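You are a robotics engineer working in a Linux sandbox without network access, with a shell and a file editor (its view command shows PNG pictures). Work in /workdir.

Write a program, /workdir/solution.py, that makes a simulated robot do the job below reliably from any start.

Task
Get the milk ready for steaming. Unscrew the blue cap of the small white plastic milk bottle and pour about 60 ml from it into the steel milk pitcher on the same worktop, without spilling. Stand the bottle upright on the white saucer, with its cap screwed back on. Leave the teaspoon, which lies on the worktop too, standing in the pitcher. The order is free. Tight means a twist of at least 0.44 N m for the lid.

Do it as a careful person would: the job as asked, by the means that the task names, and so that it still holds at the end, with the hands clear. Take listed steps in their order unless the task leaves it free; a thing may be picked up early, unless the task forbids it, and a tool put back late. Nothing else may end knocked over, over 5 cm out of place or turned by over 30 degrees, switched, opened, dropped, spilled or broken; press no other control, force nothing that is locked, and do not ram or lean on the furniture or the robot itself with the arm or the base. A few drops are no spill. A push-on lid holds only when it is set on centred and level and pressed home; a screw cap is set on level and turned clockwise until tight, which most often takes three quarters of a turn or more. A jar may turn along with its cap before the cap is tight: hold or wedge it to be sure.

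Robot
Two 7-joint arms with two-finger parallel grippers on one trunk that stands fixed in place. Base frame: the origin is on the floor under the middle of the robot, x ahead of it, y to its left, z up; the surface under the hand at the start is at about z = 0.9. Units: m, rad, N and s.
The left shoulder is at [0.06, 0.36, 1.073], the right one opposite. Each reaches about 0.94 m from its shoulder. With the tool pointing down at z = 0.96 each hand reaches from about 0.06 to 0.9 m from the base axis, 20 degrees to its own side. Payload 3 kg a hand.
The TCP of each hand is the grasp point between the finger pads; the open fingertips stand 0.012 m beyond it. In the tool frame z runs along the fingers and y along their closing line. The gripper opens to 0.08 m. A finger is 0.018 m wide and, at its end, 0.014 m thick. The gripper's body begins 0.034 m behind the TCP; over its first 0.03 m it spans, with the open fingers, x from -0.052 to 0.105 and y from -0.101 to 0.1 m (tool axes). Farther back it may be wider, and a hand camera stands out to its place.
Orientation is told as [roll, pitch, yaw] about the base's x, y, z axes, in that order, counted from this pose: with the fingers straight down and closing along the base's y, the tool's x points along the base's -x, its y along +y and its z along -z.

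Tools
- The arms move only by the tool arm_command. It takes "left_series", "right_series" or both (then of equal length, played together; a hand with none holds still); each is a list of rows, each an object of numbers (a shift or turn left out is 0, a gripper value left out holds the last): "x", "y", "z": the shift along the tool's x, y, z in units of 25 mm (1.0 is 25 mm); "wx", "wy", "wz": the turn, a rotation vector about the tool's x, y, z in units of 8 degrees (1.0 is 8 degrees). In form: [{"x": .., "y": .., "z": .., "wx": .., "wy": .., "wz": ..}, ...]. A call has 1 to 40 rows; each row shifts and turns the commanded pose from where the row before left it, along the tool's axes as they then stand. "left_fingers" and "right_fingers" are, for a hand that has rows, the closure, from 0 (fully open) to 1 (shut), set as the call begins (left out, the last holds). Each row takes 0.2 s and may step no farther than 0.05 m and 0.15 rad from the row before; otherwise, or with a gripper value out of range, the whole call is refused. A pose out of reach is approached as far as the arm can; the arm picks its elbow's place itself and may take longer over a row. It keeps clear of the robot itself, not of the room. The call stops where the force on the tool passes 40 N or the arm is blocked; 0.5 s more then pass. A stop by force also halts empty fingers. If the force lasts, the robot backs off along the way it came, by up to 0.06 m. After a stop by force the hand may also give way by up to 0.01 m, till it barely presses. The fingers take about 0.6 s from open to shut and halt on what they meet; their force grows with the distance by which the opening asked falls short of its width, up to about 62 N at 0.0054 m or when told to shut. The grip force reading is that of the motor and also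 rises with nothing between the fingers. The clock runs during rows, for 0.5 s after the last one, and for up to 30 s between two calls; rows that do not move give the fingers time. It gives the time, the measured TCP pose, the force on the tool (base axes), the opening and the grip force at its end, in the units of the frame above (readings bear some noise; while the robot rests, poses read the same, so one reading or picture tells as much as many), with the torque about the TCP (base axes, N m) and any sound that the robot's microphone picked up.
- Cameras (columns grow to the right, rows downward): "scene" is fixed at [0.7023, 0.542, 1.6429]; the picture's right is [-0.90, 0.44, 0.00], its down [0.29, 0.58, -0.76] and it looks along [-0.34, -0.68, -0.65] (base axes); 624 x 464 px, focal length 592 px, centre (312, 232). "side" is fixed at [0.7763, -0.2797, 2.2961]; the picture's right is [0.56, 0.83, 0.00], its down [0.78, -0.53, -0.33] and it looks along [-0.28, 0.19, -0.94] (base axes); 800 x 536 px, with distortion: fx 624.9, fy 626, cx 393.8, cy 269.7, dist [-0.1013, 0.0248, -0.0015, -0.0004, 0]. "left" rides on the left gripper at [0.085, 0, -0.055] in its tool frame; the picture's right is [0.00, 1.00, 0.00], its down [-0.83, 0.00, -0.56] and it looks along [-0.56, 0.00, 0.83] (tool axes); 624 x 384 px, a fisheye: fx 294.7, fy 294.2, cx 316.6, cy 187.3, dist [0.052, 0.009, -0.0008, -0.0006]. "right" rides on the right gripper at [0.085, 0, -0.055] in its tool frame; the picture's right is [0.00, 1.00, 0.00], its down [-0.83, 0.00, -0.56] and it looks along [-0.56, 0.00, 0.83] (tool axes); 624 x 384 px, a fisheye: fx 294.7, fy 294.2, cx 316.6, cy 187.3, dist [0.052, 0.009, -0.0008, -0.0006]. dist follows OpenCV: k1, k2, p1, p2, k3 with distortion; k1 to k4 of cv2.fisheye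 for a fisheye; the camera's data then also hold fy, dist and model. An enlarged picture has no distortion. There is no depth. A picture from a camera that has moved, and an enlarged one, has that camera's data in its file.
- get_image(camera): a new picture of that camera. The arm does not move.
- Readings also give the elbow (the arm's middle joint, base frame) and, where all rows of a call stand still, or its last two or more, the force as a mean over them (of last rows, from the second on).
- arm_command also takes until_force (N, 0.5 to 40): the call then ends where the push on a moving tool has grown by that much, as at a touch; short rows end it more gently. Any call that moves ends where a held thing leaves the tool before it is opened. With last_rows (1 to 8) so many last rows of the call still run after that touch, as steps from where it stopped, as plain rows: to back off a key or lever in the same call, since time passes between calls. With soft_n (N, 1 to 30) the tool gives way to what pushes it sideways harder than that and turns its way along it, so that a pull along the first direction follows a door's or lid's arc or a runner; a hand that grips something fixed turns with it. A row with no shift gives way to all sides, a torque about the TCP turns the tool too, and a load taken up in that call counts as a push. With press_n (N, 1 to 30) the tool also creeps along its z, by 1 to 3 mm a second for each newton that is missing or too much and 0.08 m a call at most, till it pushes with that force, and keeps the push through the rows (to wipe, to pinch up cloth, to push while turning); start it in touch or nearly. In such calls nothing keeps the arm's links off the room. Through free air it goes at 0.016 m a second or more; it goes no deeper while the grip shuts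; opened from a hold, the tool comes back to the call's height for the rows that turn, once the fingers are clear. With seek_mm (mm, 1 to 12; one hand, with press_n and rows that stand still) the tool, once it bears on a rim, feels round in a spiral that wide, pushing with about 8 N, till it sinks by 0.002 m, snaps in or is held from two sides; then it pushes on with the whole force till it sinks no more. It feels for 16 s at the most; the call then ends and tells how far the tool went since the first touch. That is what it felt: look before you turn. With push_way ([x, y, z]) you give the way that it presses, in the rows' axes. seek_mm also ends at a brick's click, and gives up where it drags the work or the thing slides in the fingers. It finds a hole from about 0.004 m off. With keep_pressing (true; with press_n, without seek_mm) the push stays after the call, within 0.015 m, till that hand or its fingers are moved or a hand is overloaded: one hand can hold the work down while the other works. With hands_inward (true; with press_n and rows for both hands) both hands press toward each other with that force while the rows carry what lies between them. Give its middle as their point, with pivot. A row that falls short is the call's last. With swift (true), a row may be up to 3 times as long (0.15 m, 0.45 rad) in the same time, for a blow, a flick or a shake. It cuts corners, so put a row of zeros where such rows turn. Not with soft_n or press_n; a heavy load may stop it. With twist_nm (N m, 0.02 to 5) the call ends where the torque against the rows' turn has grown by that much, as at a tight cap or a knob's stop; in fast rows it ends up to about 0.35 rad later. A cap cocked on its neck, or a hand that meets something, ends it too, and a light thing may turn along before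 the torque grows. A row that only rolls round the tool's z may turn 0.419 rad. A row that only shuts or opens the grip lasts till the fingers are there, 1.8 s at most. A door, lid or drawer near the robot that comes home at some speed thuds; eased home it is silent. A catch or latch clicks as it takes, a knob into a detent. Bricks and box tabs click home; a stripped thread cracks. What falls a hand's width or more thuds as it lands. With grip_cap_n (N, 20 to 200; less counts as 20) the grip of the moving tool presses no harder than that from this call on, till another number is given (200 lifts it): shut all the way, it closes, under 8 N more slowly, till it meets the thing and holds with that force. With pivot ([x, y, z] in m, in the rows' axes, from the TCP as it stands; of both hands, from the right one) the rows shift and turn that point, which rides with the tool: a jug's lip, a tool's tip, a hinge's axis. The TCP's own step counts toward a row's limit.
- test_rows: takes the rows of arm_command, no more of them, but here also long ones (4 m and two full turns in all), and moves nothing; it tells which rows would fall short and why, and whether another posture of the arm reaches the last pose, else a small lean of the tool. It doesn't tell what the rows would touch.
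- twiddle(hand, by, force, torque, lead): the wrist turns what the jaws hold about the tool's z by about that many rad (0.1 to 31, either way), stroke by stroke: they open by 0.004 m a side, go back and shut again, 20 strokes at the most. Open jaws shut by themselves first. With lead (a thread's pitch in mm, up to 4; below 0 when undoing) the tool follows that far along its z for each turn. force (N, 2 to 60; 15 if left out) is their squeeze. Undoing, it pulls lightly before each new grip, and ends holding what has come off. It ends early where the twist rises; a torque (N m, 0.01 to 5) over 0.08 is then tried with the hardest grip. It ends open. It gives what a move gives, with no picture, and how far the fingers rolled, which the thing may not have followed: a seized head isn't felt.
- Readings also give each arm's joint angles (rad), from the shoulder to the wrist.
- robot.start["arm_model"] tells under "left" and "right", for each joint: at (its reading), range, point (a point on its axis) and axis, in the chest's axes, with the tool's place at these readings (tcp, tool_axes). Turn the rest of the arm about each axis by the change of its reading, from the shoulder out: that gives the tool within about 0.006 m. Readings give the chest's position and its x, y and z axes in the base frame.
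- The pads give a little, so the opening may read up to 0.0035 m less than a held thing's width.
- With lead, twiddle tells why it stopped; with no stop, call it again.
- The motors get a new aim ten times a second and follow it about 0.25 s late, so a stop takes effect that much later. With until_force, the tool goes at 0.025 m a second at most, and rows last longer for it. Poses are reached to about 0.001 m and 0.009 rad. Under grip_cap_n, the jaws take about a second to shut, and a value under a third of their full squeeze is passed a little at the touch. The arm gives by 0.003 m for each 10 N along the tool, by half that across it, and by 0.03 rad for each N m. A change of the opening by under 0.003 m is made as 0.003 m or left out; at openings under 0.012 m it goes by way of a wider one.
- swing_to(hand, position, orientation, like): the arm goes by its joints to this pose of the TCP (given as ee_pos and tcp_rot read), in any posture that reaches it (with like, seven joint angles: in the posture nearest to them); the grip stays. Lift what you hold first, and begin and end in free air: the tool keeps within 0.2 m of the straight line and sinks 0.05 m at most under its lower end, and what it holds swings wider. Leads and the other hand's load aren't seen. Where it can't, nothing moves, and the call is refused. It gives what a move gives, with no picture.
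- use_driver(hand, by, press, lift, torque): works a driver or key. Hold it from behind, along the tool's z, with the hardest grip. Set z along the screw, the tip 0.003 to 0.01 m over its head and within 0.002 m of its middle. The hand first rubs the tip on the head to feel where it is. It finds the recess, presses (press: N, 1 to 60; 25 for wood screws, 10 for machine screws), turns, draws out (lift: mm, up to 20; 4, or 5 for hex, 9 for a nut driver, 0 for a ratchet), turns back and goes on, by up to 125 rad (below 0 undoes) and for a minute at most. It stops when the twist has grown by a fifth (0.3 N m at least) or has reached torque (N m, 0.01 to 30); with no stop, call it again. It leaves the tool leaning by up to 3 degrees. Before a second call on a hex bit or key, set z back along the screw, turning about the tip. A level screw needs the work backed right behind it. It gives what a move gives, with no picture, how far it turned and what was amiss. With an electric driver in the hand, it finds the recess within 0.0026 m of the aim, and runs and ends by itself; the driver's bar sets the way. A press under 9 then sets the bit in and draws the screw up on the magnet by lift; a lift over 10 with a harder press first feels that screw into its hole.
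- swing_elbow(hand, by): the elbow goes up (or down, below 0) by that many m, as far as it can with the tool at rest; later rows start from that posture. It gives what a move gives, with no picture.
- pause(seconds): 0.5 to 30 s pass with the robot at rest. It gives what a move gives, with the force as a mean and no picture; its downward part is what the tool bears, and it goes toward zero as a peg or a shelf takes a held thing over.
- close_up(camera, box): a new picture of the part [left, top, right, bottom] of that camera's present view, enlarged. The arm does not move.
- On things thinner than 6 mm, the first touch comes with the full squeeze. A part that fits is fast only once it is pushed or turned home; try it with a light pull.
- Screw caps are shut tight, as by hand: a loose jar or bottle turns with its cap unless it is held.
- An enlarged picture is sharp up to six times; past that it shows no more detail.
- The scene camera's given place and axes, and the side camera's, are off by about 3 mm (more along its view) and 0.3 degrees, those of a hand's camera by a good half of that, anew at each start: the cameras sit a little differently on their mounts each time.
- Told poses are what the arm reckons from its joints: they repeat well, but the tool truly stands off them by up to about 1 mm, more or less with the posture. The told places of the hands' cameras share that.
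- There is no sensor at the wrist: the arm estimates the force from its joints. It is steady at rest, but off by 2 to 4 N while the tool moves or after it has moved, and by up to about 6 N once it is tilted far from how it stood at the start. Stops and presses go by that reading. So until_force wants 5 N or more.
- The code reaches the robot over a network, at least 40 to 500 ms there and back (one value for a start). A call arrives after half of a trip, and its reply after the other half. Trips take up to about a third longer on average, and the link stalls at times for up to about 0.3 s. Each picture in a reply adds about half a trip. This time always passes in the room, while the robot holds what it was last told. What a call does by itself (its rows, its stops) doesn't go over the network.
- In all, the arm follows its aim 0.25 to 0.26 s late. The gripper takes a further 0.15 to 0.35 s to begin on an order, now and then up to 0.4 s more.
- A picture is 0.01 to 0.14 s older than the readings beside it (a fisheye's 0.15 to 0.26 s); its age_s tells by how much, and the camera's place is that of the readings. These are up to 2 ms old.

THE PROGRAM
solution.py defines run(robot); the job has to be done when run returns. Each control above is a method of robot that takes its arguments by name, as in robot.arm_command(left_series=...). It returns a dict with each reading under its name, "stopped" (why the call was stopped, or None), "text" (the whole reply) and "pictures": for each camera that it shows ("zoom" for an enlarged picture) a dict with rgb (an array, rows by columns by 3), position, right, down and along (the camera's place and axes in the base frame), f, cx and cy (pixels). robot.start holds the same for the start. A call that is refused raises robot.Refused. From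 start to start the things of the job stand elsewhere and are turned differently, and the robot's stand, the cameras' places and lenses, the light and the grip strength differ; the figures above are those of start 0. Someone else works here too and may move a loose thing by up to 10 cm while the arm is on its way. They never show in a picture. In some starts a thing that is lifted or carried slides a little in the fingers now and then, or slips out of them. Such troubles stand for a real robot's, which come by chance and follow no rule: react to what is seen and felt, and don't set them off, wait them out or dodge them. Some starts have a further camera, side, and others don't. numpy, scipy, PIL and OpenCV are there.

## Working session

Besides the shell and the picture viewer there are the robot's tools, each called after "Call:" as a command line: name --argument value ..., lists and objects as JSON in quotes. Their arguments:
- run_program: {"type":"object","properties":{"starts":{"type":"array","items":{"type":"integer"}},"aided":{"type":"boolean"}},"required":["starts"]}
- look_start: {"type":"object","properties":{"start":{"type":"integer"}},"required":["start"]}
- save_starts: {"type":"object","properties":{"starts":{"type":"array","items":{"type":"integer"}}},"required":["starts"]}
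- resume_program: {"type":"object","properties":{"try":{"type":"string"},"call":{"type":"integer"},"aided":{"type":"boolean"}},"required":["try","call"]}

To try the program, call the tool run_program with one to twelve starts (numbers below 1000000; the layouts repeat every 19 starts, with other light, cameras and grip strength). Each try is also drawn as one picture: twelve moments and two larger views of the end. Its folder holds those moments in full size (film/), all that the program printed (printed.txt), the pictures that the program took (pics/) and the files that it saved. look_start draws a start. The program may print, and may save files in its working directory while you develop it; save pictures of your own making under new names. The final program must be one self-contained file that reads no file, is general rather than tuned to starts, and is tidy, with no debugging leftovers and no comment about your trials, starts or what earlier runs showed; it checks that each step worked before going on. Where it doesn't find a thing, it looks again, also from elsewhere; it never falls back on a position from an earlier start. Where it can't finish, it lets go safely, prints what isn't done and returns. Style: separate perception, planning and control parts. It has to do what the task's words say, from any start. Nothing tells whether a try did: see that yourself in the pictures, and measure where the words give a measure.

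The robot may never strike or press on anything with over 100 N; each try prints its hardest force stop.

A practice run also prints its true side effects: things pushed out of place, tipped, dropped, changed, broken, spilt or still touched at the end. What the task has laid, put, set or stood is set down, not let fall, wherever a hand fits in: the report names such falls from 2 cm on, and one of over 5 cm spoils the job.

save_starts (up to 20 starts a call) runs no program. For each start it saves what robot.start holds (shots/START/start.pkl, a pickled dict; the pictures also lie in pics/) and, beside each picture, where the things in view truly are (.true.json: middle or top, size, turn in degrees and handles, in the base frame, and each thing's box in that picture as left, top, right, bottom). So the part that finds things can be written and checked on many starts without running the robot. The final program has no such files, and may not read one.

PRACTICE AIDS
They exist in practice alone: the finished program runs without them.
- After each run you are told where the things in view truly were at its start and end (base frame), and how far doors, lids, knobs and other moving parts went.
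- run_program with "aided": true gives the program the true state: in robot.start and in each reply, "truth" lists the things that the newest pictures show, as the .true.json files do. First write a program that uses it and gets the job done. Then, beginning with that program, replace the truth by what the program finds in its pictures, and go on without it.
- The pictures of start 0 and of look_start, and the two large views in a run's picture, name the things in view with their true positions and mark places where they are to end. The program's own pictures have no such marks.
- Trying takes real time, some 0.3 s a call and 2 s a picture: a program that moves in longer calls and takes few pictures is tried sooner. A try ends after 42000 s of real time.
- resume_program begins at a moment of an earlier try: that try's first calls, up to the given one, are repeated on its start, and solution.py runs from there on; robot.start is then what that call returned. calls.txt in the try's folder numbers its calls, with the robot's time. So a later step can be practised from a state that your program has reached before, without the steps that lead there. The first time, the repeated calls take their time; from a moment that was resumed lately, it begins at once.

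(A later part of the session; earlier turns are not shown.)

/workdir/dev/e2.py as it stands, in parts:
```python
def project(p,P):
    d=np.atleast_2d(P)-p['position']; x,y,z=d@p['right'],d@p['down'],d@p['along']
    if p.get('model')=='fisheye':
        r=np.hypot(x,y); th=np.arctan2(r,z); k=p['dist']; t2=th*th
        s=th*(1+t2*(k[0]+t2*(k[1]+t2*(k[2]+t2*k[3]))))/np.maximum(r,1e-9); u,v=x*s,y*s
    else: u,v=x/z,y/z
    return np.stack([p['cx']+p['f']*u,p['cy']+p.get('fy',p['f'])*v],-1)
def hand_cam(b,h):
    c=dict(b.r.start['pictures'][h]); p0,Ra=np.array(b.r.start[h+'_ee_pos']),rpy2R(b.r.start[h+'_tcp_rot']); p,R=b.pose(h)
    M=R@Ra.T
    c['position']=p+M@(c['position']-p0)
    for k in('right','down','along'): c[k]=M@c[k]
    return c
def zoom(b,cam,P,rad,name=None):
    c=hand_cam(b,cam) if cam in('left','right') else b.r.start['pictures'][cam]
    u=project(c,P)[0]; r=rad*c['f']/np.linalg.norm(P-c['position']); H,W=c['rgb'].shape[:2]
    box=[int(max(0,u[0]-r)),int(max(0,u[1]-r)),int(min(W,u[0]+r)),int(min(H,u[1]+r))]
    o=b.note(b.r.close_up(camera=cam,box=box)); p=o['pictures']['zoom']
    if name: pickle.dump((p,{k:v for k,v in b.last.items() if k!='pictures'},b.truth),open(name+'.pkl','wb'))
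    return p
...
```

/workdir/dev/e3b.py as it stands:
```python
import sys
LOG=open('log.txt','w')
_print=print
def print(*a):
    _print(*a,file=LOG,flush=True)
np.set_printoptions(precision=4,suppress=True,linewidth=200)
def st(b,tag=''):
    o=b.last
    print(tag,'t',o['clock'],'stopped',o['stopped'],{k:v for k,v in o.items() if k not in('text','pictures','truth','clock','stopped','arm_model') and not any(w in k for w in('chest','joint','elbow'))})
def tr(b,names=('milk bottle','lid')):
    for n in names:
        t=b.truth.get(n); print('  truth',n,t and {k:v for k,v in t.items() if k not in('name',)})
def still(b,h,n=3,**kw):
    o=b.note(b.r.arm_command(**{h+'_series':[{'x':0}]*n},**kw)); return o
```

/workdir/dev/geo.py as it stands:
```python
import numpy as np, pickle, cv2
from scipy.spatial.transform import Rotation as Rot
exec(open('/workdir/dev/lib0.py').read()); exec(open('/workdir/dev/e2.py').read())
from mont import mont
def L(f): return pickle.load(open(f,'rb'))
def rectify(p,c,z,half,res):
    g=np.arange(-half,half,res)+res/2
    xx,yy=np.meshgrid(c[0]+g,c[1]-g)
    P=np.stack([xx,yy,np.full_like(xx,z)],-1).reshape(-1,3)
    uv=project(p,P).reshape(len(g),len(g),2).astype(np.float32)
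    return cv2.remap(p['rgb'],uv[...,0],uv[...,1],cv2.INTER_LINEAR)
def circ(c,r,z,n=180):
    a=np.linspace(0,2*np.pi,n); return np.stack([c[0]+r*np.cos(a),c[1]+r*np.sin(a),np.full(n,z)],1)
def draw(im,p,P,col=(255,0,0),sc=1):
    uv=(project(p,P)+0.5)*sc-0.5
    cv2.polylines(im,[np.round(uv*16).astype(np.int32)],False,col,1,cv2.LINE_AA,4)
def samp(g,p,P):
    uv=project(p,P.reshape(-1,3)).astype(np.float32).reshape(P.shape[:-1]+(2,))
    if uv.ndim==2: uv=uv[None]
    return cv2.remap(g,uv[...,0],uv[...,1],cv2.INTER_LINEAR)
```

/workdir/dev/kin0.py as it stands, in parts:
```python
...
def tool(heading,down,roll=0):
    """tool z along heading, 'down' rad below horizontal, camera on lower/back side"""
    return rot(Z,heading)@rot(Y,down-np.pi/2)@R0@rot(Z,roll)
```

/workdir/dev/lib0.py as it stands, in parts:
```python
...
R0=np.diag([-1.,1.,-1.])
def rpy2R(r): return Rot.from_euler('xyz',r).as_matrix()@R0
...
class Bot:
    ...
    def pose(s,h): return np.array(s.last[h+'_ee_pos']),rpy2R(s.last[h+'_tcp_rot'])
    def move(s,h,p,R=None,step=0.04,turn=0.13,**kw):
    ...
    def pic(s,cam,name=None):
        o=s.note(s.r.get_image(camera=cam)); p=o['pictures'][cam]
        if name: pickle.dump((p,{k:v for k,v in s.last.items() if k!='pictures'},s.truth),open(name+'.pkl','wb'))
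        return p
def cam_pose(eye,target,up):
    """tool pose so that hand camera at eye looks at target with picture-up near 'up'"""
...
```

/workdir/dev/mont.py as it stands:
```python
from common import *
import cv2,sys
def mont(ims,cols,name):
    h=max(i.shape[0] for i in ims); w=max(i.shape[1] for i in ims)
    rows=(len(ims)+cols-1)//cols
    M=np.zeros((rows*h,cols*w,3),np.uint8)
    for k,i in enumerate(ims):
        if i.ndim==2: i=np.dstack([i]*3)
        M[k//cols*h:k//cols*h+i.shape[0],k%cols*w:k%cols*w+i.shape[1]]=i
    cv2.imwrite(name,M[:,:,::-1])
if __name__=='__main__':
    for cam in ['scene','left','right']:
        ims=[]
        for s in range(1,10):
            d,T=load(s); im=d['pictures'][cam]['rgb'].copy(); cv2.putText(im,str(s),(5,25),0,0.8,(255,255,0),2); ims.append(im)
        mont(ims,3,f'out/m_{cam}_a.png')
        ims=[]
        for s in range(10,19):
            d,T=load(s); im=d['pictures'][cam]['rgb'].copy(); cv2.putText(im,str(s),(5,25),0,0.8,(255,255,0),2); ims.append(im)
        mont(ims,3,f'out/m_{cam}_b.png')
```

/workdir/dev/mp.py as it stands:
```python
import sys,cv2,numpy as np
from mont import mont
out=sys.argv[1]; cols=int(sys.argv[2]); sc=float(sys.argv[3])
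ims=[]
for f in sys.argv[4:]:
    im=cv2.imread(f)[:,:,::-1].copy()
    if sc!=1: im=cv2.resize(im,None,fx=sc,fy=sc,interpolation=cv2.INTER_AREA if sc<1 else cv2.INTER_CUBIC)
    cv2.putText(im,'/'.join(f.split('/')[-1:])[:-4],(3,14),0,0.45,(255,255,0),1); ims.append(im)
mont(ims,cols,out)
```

```bash
cd /workdir/dev; cut -c1-520 ../runs/004_start0/log.txt; cat ../runs/004_start0/calls.txt | tr '\n' ';'; P=../runs/004_start0/pics; python3 mp.py out/a.png 3 0.8 $(ls $P/*.png | grep -v 000_)
```

```text
move right [ 0.42 -0.42  1.33] err [-0.1 -0.3  0.3] [ 0.2 -0.2  0.1] q [-0.017, -0.529, -0.098, 1.916, -0.047, 1.747, -0.113] F [0.4, 0.3, -1.1] T [-0.08, -0.06, -0.16] t 1.4
move left [ 0.46  -0.156  1.148] err [-0.4 -0.2  0.2] [0.1 0.  0.1] q [0.653, 0.316, 0.314, 1.466, -0.099, 1.379, 0.972] F [-0.8, 0.5, -2.1] T [-0.1, -0.02, -0.13] t 3.5
move left [ 0.46  -0.156  1.051] err [ 0.6 -0.1 -0.2] [0.1 0.  0.1] q [0.646, 0.353, 0.305, 1.663, -0.113, 1.145, 0.983] F [-1.6, 0.0, -1.8] T [-0.05, -0.03, 0.01] t 5.3
grip t 9.5 stopped None {'left_ee_pos': [0.4606, -0.1559, 1.0507], 'left_tcp_rot': [0.0, 0.0, 0.0], 'left_contact_force': [-1.6, 0.3, -2.5], 'left_mean force': [-1.32, 0.14, -2.34], 'left_ft_torque': [-0.1, -0.04, 0.06], 'left_finger_gap': 0.0403, 'left_gripper_force': 34.9, 'right_ee_pos': [0.4199, -0.4202, 1.3299], 'right_tcp_rot': [0.0, -0.002, 0.002], 'right_contact_force': [0.3, 0.2, -0.6], 'right_mean force': [0.34, 0.12, -0.61], 'right_ft_torque': [-0.01, -0.1, -0.11], 'right_finger_gap': 0.08, 'right_grippe
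move left [ 0.46  -0.156  1.068] err [ 0.2 -0.4  0.9] [0.  0.1 0. ] q [0.646, 0.339, 0.307, 1.635, -0.108, 1.185, 0.977] F [0.2, -0.7, -6.3] T [-0.12, 0.22, -0.17] t 10.6
lift t 10.6 stopped None {'left_ee_pos': [0.4602, -0.1564, 1.0689], 'left_tcp_rot': [0.0, 0.002, 0.0], 'left_contact_force': [0.2, -0.7, -6.3], 'left_ft_torque': [-0.12, 0.22, -0.17], 'left_finger_gap': 0.0403, 'left_gripper_force': 35.6, 'right_ee_pos': [0.4201, -0.4202, 1.3299], 'right_tcp_rot': [0.0, 0.0, 0.002], 'right_contact_force': [0.3, 0.2, -0.7], 'right_ft_torque': [-0.01, -0.1, -0.1], 'right_finger_gap': 0.08, 'right_gripper_force': 0.1}
  truth milk bottle {'centre': [0.46, -0.156, 0.994], 'size': [0.072, 0.072, 0.153], 'yaw': -157.0, 'tilt': 0, 'foot_top_z': [0.918, 1.071]}
  truth lid {'centre': [0.46, -0.157, 1.066], 'size': [0.042, 0.042, 0.016], 'yaw': -157.0, 'tilt': 0, 'foot_top_z': [1.058, 1.075]}
move left [ 0.46  -0.156  1.221] err [-0.6 -0.1 -1. ] [ 0.1  0.1 -0. ] q [0.67, 0.344, 0.318, 1.239, -0.105, 1.576, 0.969] F [1.5, -1.2, -6.9] T [0.1, 0.29, -0.05] t 12.6
move left [0.55  0.005 1.221] err [0.1 0.2 0.4] [-0.2 -0.4 -0.1] q [0.44, 0.145, 0.206, 1.504, -0.031, 1.489, 0.646] F [0.9, 0.2, -5.1] T [-0.11, 0.21, -0.06] t 14.6
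station t 14.6 stopped None {'left_ee_pos': [0.5501, 0.0052, 1.2214], 'left_tcp_rot': [-0.004, -0.007, -0.002], 'left_contact_force': [0.9, 0.2, -5.1], 'left_ft_torque': [-0.11, 0.21, -0.06], 'left_finger_gap': 0.0403, 'left_gripper_force': 35.9, 'right_ee_pos': [0.42, -0.4204, 1.3298], 'right_tcp_rot': [0.0, 0.0, 0.002], 'right_contact_force': [0.0, -0.2, 0.1], 'right_ft_torque': [0.04, -0.09, -0.05], 'right_finger_gap': 0.08, 'right_gripper_force': 0.0}
plan [ 0.219   0.0243 -0.0731  2.2843  1.6709  1.4638 -2.3137] True
move right [ 0.55 -0.14  1.18] err [0.7 0.1 0.8] [ 0.  -0.1 -0.2] q [1.119, -0.143, -1.044, 2.274, 1.522, 1.431, -2.208] F [2.4, -0.4, -0.1] T [-0.37, 0.0, 0.1] t 18.8
move right [ 0.55 -0.09  1.13] err [ 0.1 -0.8 -0.8] [0.  0.  0.1] q [1.154, 0.051, -1.021, 2.285, 1.691, 1.503, -2.313] F [1.8, 0.4, -0.5] T [-0.14, 0.23, -0.11] t 20.0
  truth milk bottle {'centre': [0.55, 0.004, 1.147], 'size': [0.072, 0.072, 0.153], 'yaw': -156.0, 'tilt': 0, 'foot_top_z': [1.07, 1.223]}
  truth lid {'centre': [0.549, 0.005, 1.219], 'size': [0.042, 0.042, 0.016], 'yaw': -156.0, 'tilt': 0, 'foot_top_z': [1.21, 1.227]}
move right [0.55 0.   1.13] err [0.2 0.2 0.6] [0.  0.  0.1] q [1.279, 0.143, -0.969, 2.21, 1.866, 1.412, -2.297] F [2.1, -2.3, 0.1] T [-0.45, -0.03, 0.03] t 22.5
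in t 22.5 stopped None {'left_ee_pos': [0.55, 0.0048, 1.2208], 'left_tcp_rot': [-0.001, -0.005, -0.002], 'left_contact_force': [-1.0, -0.9, -6.0], 'left_ft_torque': [0.05, 0.05, 0.09], 'left_finger_gap': 0.0403, 'left_gripper_force': 35.2, 'right_ee_pos': [0.5502, 0.0002, 1.1306], 'right_tcp_rot': [-0.78, -1.571, 2.353], 'right_contact_force': [2.1, -2.3, 0.1], 'right_ft_torque': [-0.45, -0.03, 0.03], 'right_finger_gap': 0.08, 'right_gripper_force': 0.1}
grip right t 25.6 stopped None {'left_ee_pos': [0.55, 0.0049, 1.2209], 'left_tcp_rot': [-0.002, -0.007, -0.004], 'left_contact_force': [-1.1, -1.2, -6.1], 'left_mean force': [-0.83, -1.08, -6.12], 'left_ft_torque': [0.12, -0.06, -0.01], 'left_finger_gap': 0.0403, 'left_gripper_force': 35.1, 'right_ee_pos': [0.5498, 0.0002, 1.1304], 'right_tcp_rot': [-1.735, -1.571, -2.976], 'right_contact_force': [2.1, -2.3, 0.4], 'right_mean force': [1.92, -2.31, 0.32], 'right_ft_torque': [-0.31, 0.09, 0.0], 'right_finger_gap': 0.
  truth milk bottle {'centre': [0.55, 0.005, 1.147], 'size': [0.072, 0.072, 0.153], 'yaw': -156.0, 'tilt': 0, 'foot_top_z': [1.07, 1.223]}
  truth lid {'centre': [0.549, 0.005, 1.219], 'size': [0.042, 0.042, 0.016], 'yaw': -156.0, 'tilt': 0, 'foot_top_z': [1.21, 1.227]}
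clock: 60.0
left_ee_pos: [0.5508, 0.0062, 1.2301]
left_tcp_rot: [-0.011, -0.002, 1.042]
left_contact_force: [0.2, 0.7, -0.8]
left_ft_torque: [-0.21, 0.2, -0.03]
left_finger_gap: 0.0406
left_gripper_force: 35.3
left_joint angles: [0.461, 0.147, 0.183, 1.478, -0.03, 1.508, 1.686]
left_elbow: [0.167, 0.29, 1.374]
right_ee_pos: [0.5497, 0.0001, 1.1296]
right_tcp_rot: [-1.152, -1.571, 2.721]
right_contact_force: [2.6, -0.9, 0.6]
right_ft_torque: [-0.45, 0.17, 0.1]
right_finger_gap: 0.0673
right_gripper_force: 30.7
right_joint angles: [1.278, 0.143, -0.965, 2.211, 1.869, 1.408, -2.3]
right_elbow: [0.151, -0.2919, 1.3791]
chest position: [-0.0, 0.0, 1.0728]
chest axes: [[1.0, 0.0, -0.0001], [0.0, 1.0, 0.0], [0.0001, 0.0, 1.0]]
fingers rolled: -7.33
strokes: 3
stopped: it has come off its thread and is still held
  truth milk bottle {'centre': [0.55, 0.006, 1.145], 'size': [0.072, 0.072, 0.153], 'yaw': -160.0, 'tilt': 0, 'foot_top_z': [1.068, 1.222]}
  truth lid {'centre': [0.55, 0.005, 1.226], 'size': [0.042, 0.042, 0.016], 'yaw': -99.0, 'tilt': 1, 'foot_top_z': [1.217, 1.234]}
1 1.4 s arm_command;2 3.5 s arm_command;3 3.6 s get_image;4 5.3 s arm_command;5 5.5 s get_image;6 9.5 s arm_command;7 10.6 s arm_command;8 10.7 s get_image;9 12.6 s arm_command;10 14.6 s arm_command;11 18.8 s arm_command;12 20.0 s arm_command;13 20.2 s get_image;14 20.4 s get_image;15 22.5 s arm_command;16 22.6 s get_image;17 25.6 s arm_command;18 25.7 s get_image;19 60.0 s twiddle;20 60.1 s get_image;21 60.4 s get_image;
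```

View /workdir/dev/out/a.png

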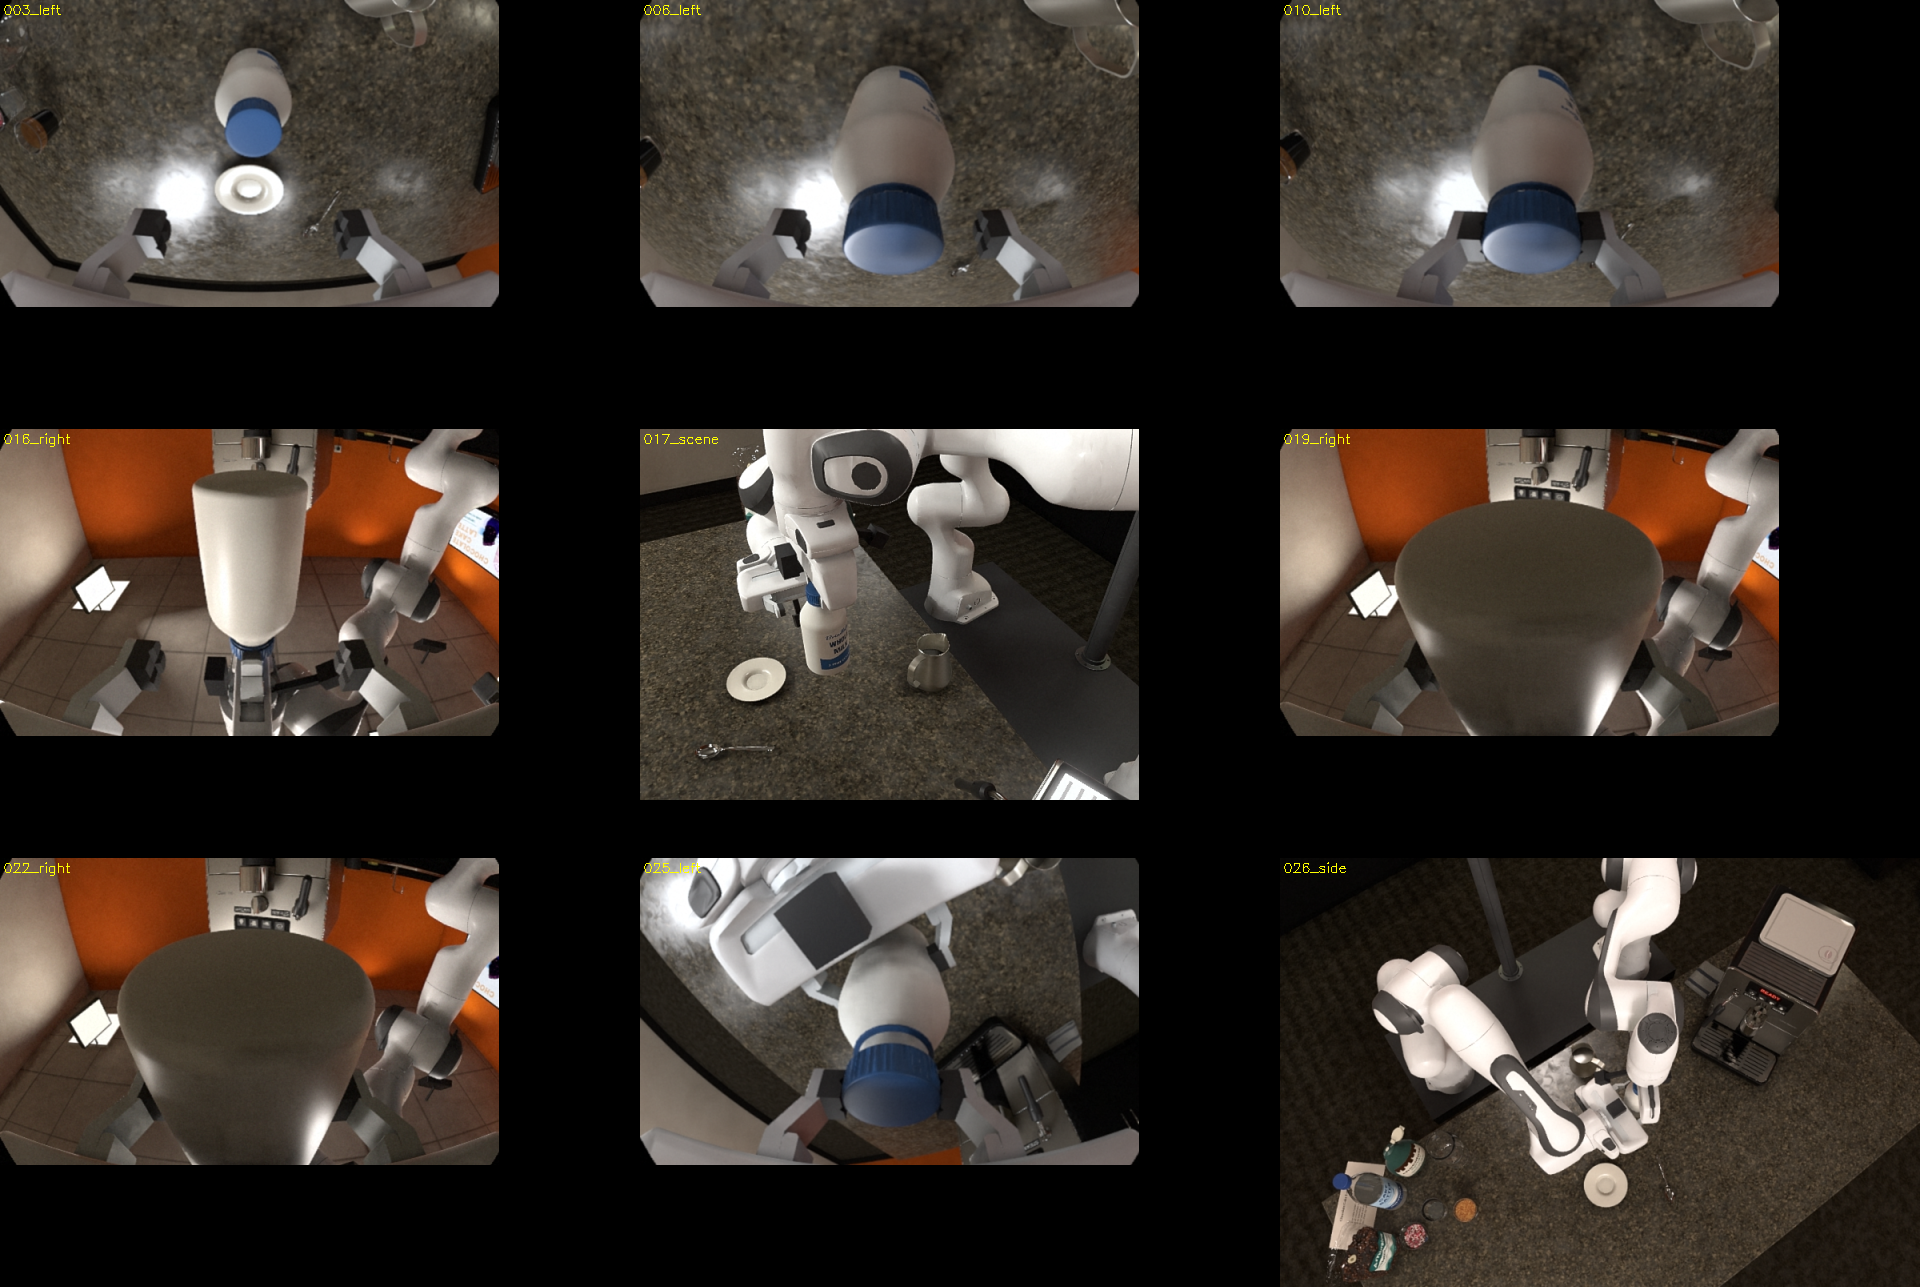

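```bash
cd /workdir/dev; cat > f2.py <<'E'
from geo import *
ims=[]
prof=[(0.031,0.0),(0.035,0.008),(0.035,0.05),(0.035,0.100),(0.032,0.112),(0.026,0.123),(0.019,0.133),(0.021,0.136),(0.021,0.140),(0.021,0.156)]
for s in (12,13):
    p,_,T=L(f'../runs/003_start{s}/sc_b.pkl'); c=np.array(T['milk bottle']['centre'])
    # shift so that the cap matches
    hsv=cv2.cvtColor(p['rgb'],cv2.COLOR_RGB2HSV); m=(hsv[...,0]>95)&(hsv[...,0]<125)&(hsv[...,1]>90)
    ys,xs=np.nonzero(m); uv=project(p,circ(c,0.021,1.056)); print(xs.min(),xs.max(),ys.min(),uv.min(0),uv.max(0))
    p['cx']+=(xs.min()+xs.max())/2-(uv[:,0].min()+uv[:,0].max())/2; p['cy']+=ys.min()-uv[:,1].min()
    im=cv2.resize(p['rgb'],None,fx=2,fy=2,interpolation=cv2.INTER_CUBIC)
    for r,z in prof: draw(im,p,circ(c,r,0.9+z),(255,0,0),2)
    ims.append(im[:,350:950])
for s in (12,13):
    p,_,T=L(f'../runs/003_start{s}/sc_p.pkl'); t=T['milk pitcher']; a=np.radians(t['yaw']); c=np.array(t['centre'][:2])+0.0175*np.array([np.cos(a),np.sin(a)])
    im=cv2.resize(np.clip(p['rgb']*1.5,0,255).astype(np.uint8),None,fx=2,fy=2,interpolation=cv2.INTER_CUBIC)
    p['cx']+=(8,-8)[s-12]*0
    for r,z in [(0.036,0.0),(0.0415,0.012),(0.0415,0.022),(0.036,0.05),(0.031,0.08),(0.031,0.096)]: draw(im,p,circ(c,r,0.9+z),(255,0,0),2)
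    ims.append(im[:,350:950])
mont(ims,4,'out/a.png')
E
python3 f2.py
```

```text
262 378 56 [243.10719583  53.91992564] [359.04371744 140.46381069]
1 384 0 [250.12731894  38.3310069 ] [366.84790242 115.72386084]
```

View /workdir/dev/out/a.png

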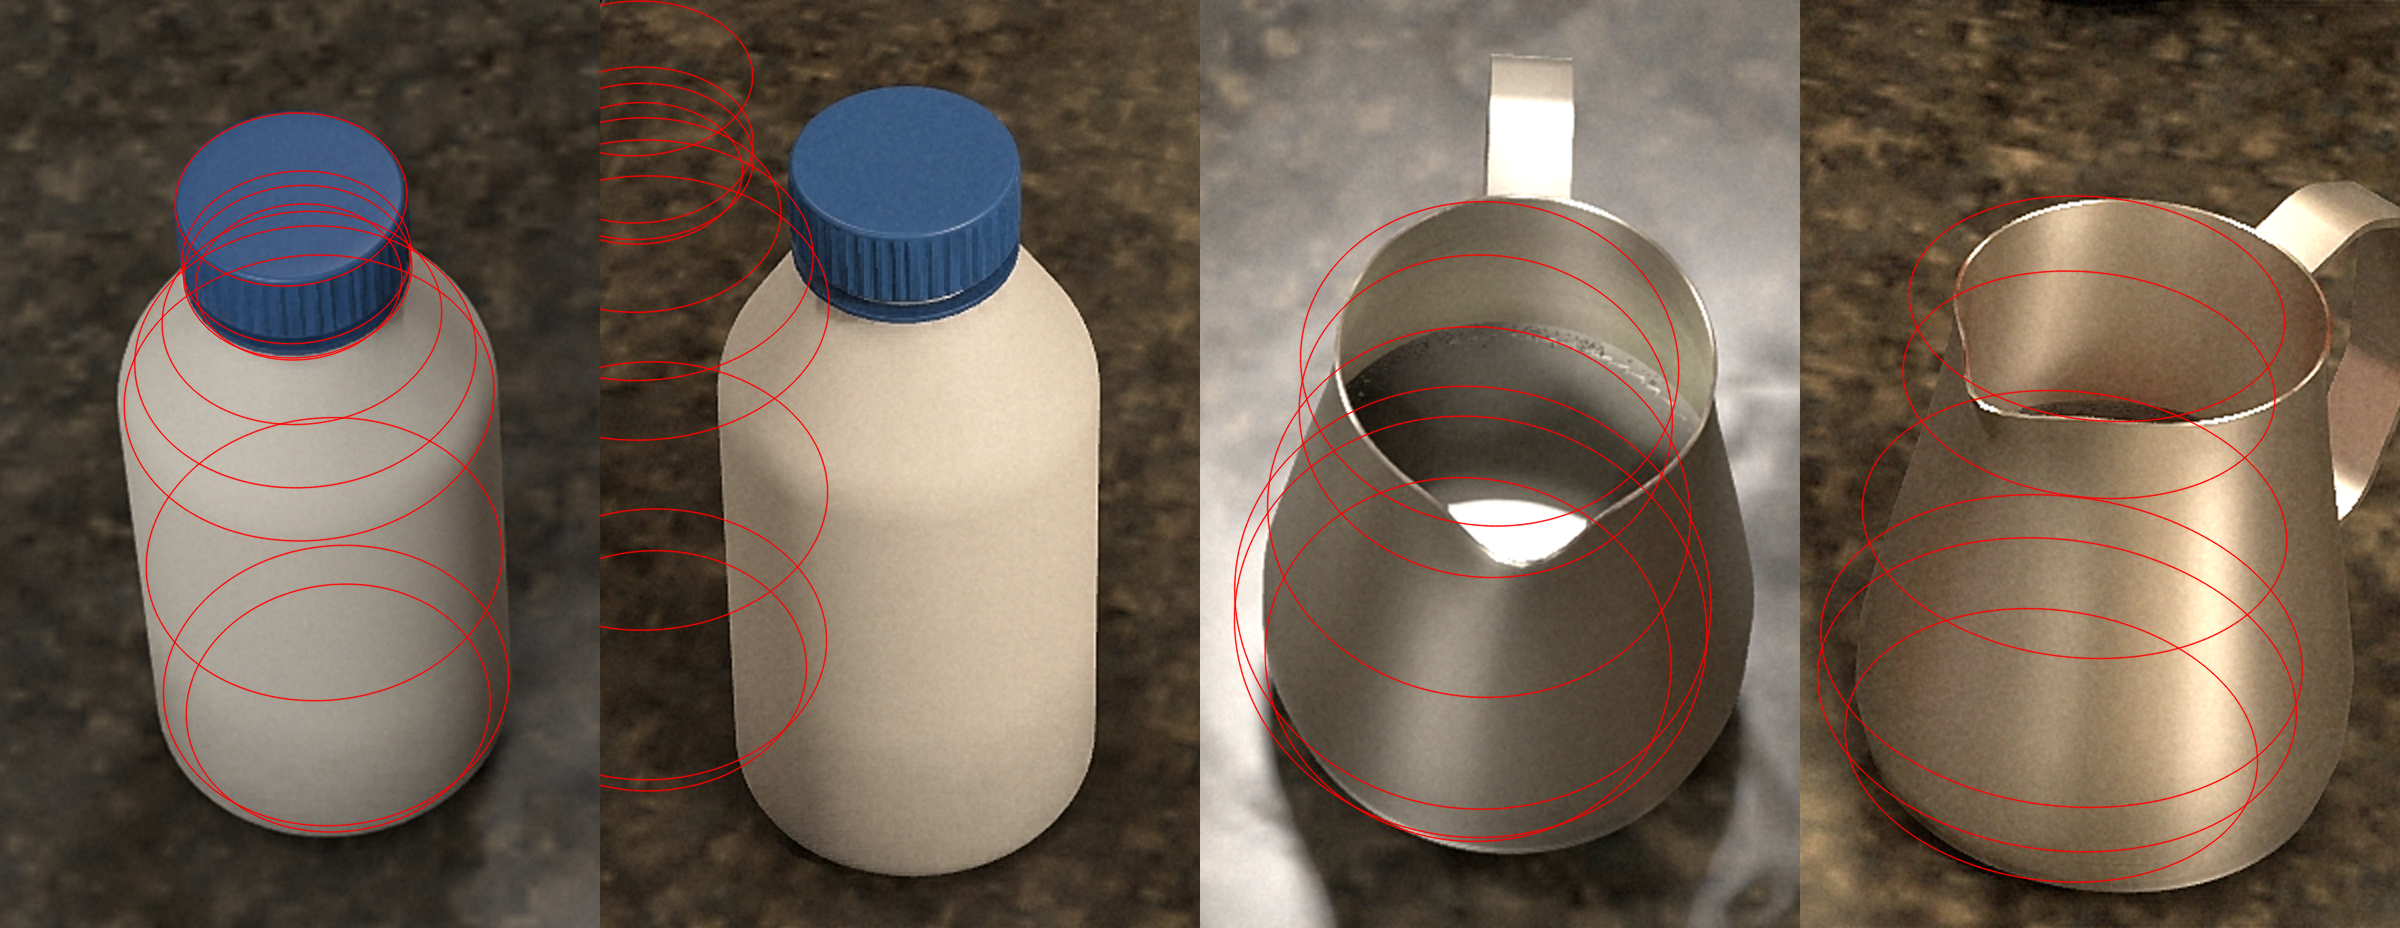

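```bash
cd /workdir; cat > dev/e4r.py <<'E'
PROF=np.array([(0.036,0.0),(0.036,0.100),(0.033,0.112),(0.027,0.123),(0.021,0.133),(0.021,0.139),(0.019,0.153)])
def pour_pose(P,hd,th,ax,rim=0.996,inset=0.016,clear=0.008):
    R=tool(hd,th); u=np.array([np.cos(hd),np.sin(hd),0])
    zz=np.linspace(0,0.153,80); rr=np.interp(zz,PROF[:,1],PROF[:,0])
    hor=(rr-0.018)*np.cos(th)+(zz-0.153)*np.sin(th); ver=-(rr-0.018)*np.sin(th)+(zz-0.153)*np.cos(th)
    over=hor>-(inset+0.014+0.006)
    h=max(0.012,clear-ver[over].min())
    lip=np.r_[P,rim+h]-u*(0.030-inset)
    return lip-R@(ax+[0,0,0.018]),R,h
def run(robot):
    b=Bot(robot)
    p,R=b.pose('left'); b.move('left',p+[0,0,0.03],R,step=0.01); b.pic('left','off'); tr(b); st(b)
    b.move('left',p+[0.04,0.0,0.09],R0); still(b,'left',1)
    mouth=np.array([0.55,0.0055,1.222]); b.pic('left','m0'); zoom(b,'left',mouth,0.045,'mouth')
    ax=np.array([-0.092,0,0.0055])
    P=np.array([0.346,-0.008])+0.018*np.array([np.cos(np.radians(-156)),np.sin(np.radians(-156))]); hd=np.radians(115)
    pt=np.r_[P,0.97]
    a,e=np.radians([80,62]); eye=pt+0.30*np.array([np.cos(a)*np.cos(e),np.sin(a)*np.cos(e),np.sin(e)])
    p,R=cam_pose(eye,pt+np.array([np.cos(a),np.sin(a),0])*-0.15,np.array([np.cos(a),np.sin(a),0])*1.0-Z*0.1)
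    print(p,R)
    b.move('left',[0.45,0.15,1.35],R0)
    b.move('left',p,R); still(b,'left',1); zoom(b,'left',pt,0.07,'lev0')
    p,R,h=pour_pose(P,hd,np.radians(35),ax)
    b.move('right',p+[0,0,0.05]-0.03*np.array([np.cos(hd),np.sin(hd),0]),tool(hd,np.radians(15)),step=0.02,turn=0.05)
    b.move('right',p,R,step=0.01,turn=0.05); b.pic('scene'); b.pic('left')
    for th in range(40,66,4):
        p,R,h=pour_pose(P,hd,np.radians(th),ax); print(th,h)
        b.move('right',p,R,step=0.005,turn=0.02); zoom(b,'left',pt+[0,0,0.02],0.07,f'lev{th}')
    tr(b,['milk bottle','milk pitcher'])
E
cat dev/lib0.py dev/e2.py dev/kin0.py dev/e3b.py dev/e4r.py > solution.py; python3 - <<'E'
import re
s=open('/workdir/solution.py').read()
s=s.replace("c=dict(b.r.start['pictures'][h]); p0,Ra=np.array(b.r.start[h+'_ee_pos']),rpy2R(b.r.start[h+'_tcp_rot']); p,R=b.pose(h)","c=dict(position=np.array([0.085,0,-0.055]),right=Y,down=np.array([-0.8275,0,-0.5615]),along=np.array([-0.5615,0,0.8275]),f=294.7,fy=294.2,cx=316.6,cy=187.3,dist=[0.052,0.009,-0.0008,-0.0006],model='fisheye',rgb=np.zeros((384,624,3))); p0,Ra=np.zeros(3),np.eye(3); p,R=b.pose(h)")
open('/workdir/solution.py','w').write(s)
s=open('/workdir/dev/e2.py').read()
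s=s.replace("c=dict(b.r.start['pictures'][h]); p0,Ra=np.array(b.r.start[h+'_ee_pos']),rpy2R(b.r.start[h+'_tcp_rot']); p,R=b.pose(h)","c=dict(position=np.array([0.085,0,-0.055]),right=Y,down=np.array([-0.8275,0,-0.5615]),along=np.array([-0.5615,0,0.8275]),f=294.7,fy=294.2,cx=316.6,cy=187.3,dist=[0.052,0.009,-0.0008,-0.0006],model='fisheye',rgb=np.zeros((384,624,3))); p0,Ra=np.zeros(3),np.eye(3); p,R=b.pose(h)")
open('/workdir/dev/e2.py','w').write(s)
E
```

```text
(no output)
```

Call:
resume_program --try "runs/004_start0" --call 20 --aided true

```text
start 0: the program ran to its end; ended at 91 s after 28 calls; force stops 0; side effects: milk tipped; milk is still touched; milk/cap is still touched; picture: runs/005_start0/film.png
truly, at the start (base frame, m): milk bottle middle [0.46, -0.156, 0.976], turned -157.0 degrees; milk pitcher middle [0.346, -0.008, 0.948], turned -156.0 degrees; saucer middle [0.659, -0.163, 0.909], turned 23.0 degrees; teaspoon middle [0.736, -0.018, 0.907], turned -20.0 degrees; lid middle [0.46, -0.156, 1.048], turned -157.0 degrees; chocolate syrup lid middle [0.288, -0.534, 1.104], turned to 163.0 degrees (shut 0.0, open 165.0); stemmed glass middle [0.355, -0.465, 0.981], turned 90.0 degrees; steam wand middle [0.471, 0.325, 1.104], turned to 42.0 degrees (shut 0.0, open 65.0); power button middle [0.495, 0.405, 1.164], slid to -0.0 (shut 0.0, open 0.002); shot glass middle [0.511, -0.509, 0.934], turned 20.0 degrees; espresso button middle [0.521, 0.417, 1.164], slid to -0.0 (shut 0.0, open 0.002); syrup cap middle [0.353, -0.669, 1.202], turned 130.0 degrees; long coffee button middle [0.546, 0.429, 1.164], slid to -0.0 (shut 0.0, open 0.002); steam dial middle [0.537, 0.415, 1.123], turned to 0.0 degrees (shut 0.0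, open -60.0); chocolate syrup bottle middle [0.307, -0.573, 1.003], turned 116.0 degrees; rinse button middle [0.571, 0.441, 1.164], slid to -0.0 (shut 0.0, open 0.002)
truly, at the end (base frame, m): milk bottle middle [0.368, -0.097, 1.021], turned -146.0 degrees; milk pitcher middle [0.346, -0.008, 0.948], turned -156.0 degrees; saucer middle [0.659, -0.163, 0.909], turned 23.0 degrees; teaspoon middle [0.736, -0.018, 0.907], turned -20.0 degrees; lid middle [0.337, 0.03, 1.196], turned 102.0 degrees; steam wand middle [0.471, 0.325, 1.104], turned to 42.0 degrees (shut 0.0, open 65.0); stemmed glass middle [0.355, -0.465, 0.981], turned 90.0 degrees; power button middle [0.495, 0.405, 1.164], slid to -0.0 (shut 0.0, open 0.002); shot glass middle [0.511, -0.509, 0.934], turned 20.0 degrees; espresso button middle [0.521, 0.417, 1.164], slid to -0.0 (shut 0.0, open 0.002); chocolate syrup lid middle [0.288, -0.534, 1.104], turned to 163.0 degrees (shut 0.0, open 165.0); steam dial middle [0.537, 0.415, 1.123], turned to 0.0 degrees (shut 0.0, open -60.0)
truly, parts that move: chocolate syrup lid turns from 0 (shut) to 165 (open) degrees: 163 at the start, 163 to 163 on the way, 163 at the end; steam wand turns from 0 (shut) to 65 (open) degrees: 42 at the start, 42 to 42 on the way, 42 at the end; power button slides from 0 (shut) to 2 (open) mm: -0 at the start, -0 to -0 on the way, -0 at the end; espresso button slides from 0 (shut) to 2 (open) mm: -0 at the start, -0 to -0 on the way, -0 at the end; long coffee button slides from 0 (shut) to 2 (open) mm: -0 at the start, -0 to -0 on the way, -0 at the end; steam dial turns from 0 (shut) to -60 (open) degrees: 0 at the start, 0 to 0 on the way, 0 at the end; rinse button slides from 0 (shut) to 2 (open) mm: -0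 at the start, -0 to -0 on the way, -0 at the end
```

```bash
cd /workdir/dev; cut -c1-260 ../runs/005_start0/log.txt; P=../runs/005_start0/pics; python3 mp.py out/a.png 5 0.62 $(ls $P/*.png | grep -v 000_)
```

```text
move left [0.551  0.0061 1.2601] err [-0.7 -0.4  0.9] [0. 0. 0.] q [0.464, 0.169, 0.185, 1.368, -0.033, 1.595, 1.688] F [0.1, 0.5, -2.0] T [-0.08, 0.08, -0.09] t 61.7
  truth milk bottle {'centre': [0.55, 0.006, 1.145], 'size': [0.072, 0.072, 0.153], 'yaw': -160.0, 'tilt': 0, 'foot_top_z': [1.068, 1.222]}
  truth lid {'centre': [0.55, 0.004, 1.256], 'size': [0.042, 0.042, 0.016], 'yaw': -99.0, 'tilt': 1, 'foot_top_z': [1.248, 1.265]}
 t 61.7 stopped None {'left_ee_pos': [0.5503, 0.0057, 1.261], 'left_tcp_rot': [-0.011, -0.002, 1.042], 'left_contact_force': [0.1, 0.5, -2.0], 'left_ft_torque': [-0.08, 0.08, -0.09], 'left_finger_gap': 0.0406, 'left_gripper_force': 35.8, 'right_ee_pos': [0.549
move left [0.591  0.0061 1.3201] err [ 0.1  0.9 -0.2] [ 0.1 -0.2  0.2] q [0.447, 0.482, 0.262, 0.745, -0.131, 1.925, 0.639] F [-0.1, 0.8, -2.0] T [-0.19, 0.16, -0.13] t 64.4
[0.3374 0.0293 1.2013] [[ 0.1688  0.9848 -0.0406]
 [ 0.9575 -0.1736 -0.2302]
 [-0.2337 -0.     -0.9723]]
move left [0.45 0.15 1.35] err [ 1.7 -0.4  0.2] [-0.1  0.4 -0.2] q [0.265, -0.265, 0.178, 1.628, 0.052, 1.78, 0.445] F [-0.5, 0.5, -1.7] T [-0.15, 0.06, 0.09] t 68.2
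move left [0.3374 0.0293 1.2013] err [-0.1 -0.5  0. ] [-0.1  0.   0.1] q [0.691, -0.497, 0.084, 2.272, 0.25, 1.239, -1.04] F [-0.2, -0.5, -1.0] T [-0.06, 0.13, 0.06] t 71.6
move right [ 0.3786 -0.1205  1.0738] err [-0.5  0.1  0.4] [ 0.  -0.1  0.1] q [1.107, -0.374, -0.913, 2.585, 1.018, 1.347, -2.285] F [3.0, 0.2, -0.7] T [-0.12, 0.19, 0.14] t 77.0
move right [ 0.3659 -0.0933  1.0238] err [ 0.4 -0.2  0.4] [-0.2 -0.1 -0.2] q [1.075, -0.375, -0.682, 2.653, 0.892, 1.016, -2.155] F [1.5, 0.2, -1.4] T [-0.1, 0.13, -0.11] t 79.0
40 0.07743077434259746
move right [ 0.3681 -0.0979  1.0181] err [-0.3  0.6 -0.6] [ 0.   0.1 -0.1] q [1.054, -0.377, -0.642, 2.658, 0.827, 0.969, -2.107] F [1.3, 1.7, -0.3] T [-0.09, 0.13, 0.07] t 81.1
44 0.07065731421592386
move right [ 0.3696 -0.1013  1.0168] err [ 0.2 -0.6 -0. ] [ 0.   0.1 -0.2] q [1.026, -0.389, -0.602, 2.662, 0.756, 0.942, -2.047] F [1.3, 1.4, -1.2] T [-0.21, 0.21, -0.29] t 82.7
48 0.06414167561183201
move right [ 0.371  -0.1042  1.016 ] err [0.3 0.  0.6] [-0.1 -0.3  0.4] q [1.004, -0.398, -0.559, 2.663, 0.682, 0.913, -1.99] F [2.6, 0.2, -1.0] T [-0.26, 0.17, -0.01] t 84.5
52 0.05795490459966493
move right [ 0.3722 -0.1068  1.0158] err [-0.3 -0.1 -0.4] [ 0.1  0.1 -0.2] q [0.979, -0.405, -0.518, 2.669, 0.623, 0.888, -1.925] F [2.7, -0.4, -0.6] T [-0.03, 0.18, -0.02] t 86.3
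56 0.05324650413470821
move right [ 0.3733 -0.109   1.0173] err [-0.3  0.3  0. ] [0.1 0.2 0.2] q [0.953, -0.41, -0.475, 2.663, 0.545, 0.881, -1.859] F [2.3, 0.2, -0.1] T [-0.15, 0.18, -0.2] t 88.0
60 0.048192889833338415
move right [ 0.3741 -0.1109  1.0185] err [ 0.2 -0.3  0.2] [-0.  -0.4  0.1] q [0.925, -0.421, -0.426, 2.667, 0.466, 0.862, -1.789] F [1.4, 0.0, -0.7] T [0.04, 0.2, -0.25] t 89.6
64 0.043089420903618864
move right [ 0.3748 -0.1123  1.0199] err [ 0.3 -0.   0.4] [-0.1  0.1 -0.4] q [0.899, -0.421, -0.38, 2.66, 0.398, 0.866, -1.714] F [1.7, 0.0, -0.7] T [-0.05, 0.21, -0.12] t 91.2
  truth milk bottle {'centre': [0.368, -0.097, 1.021], 'size': [0.072, 0.072, 0.153], 'yaw': -146.0, 'tilt': 64, 'foot_top_z': [0.946, 1.096]}
  truth milk pitcher {'centre': [0.346, -0.008, 0.948], 'size': [0.118, 0.083, 0.097], 'yaw': -156.0, 'tilt': 0, 'foot_top_z': [0.9, 0.997]}
```

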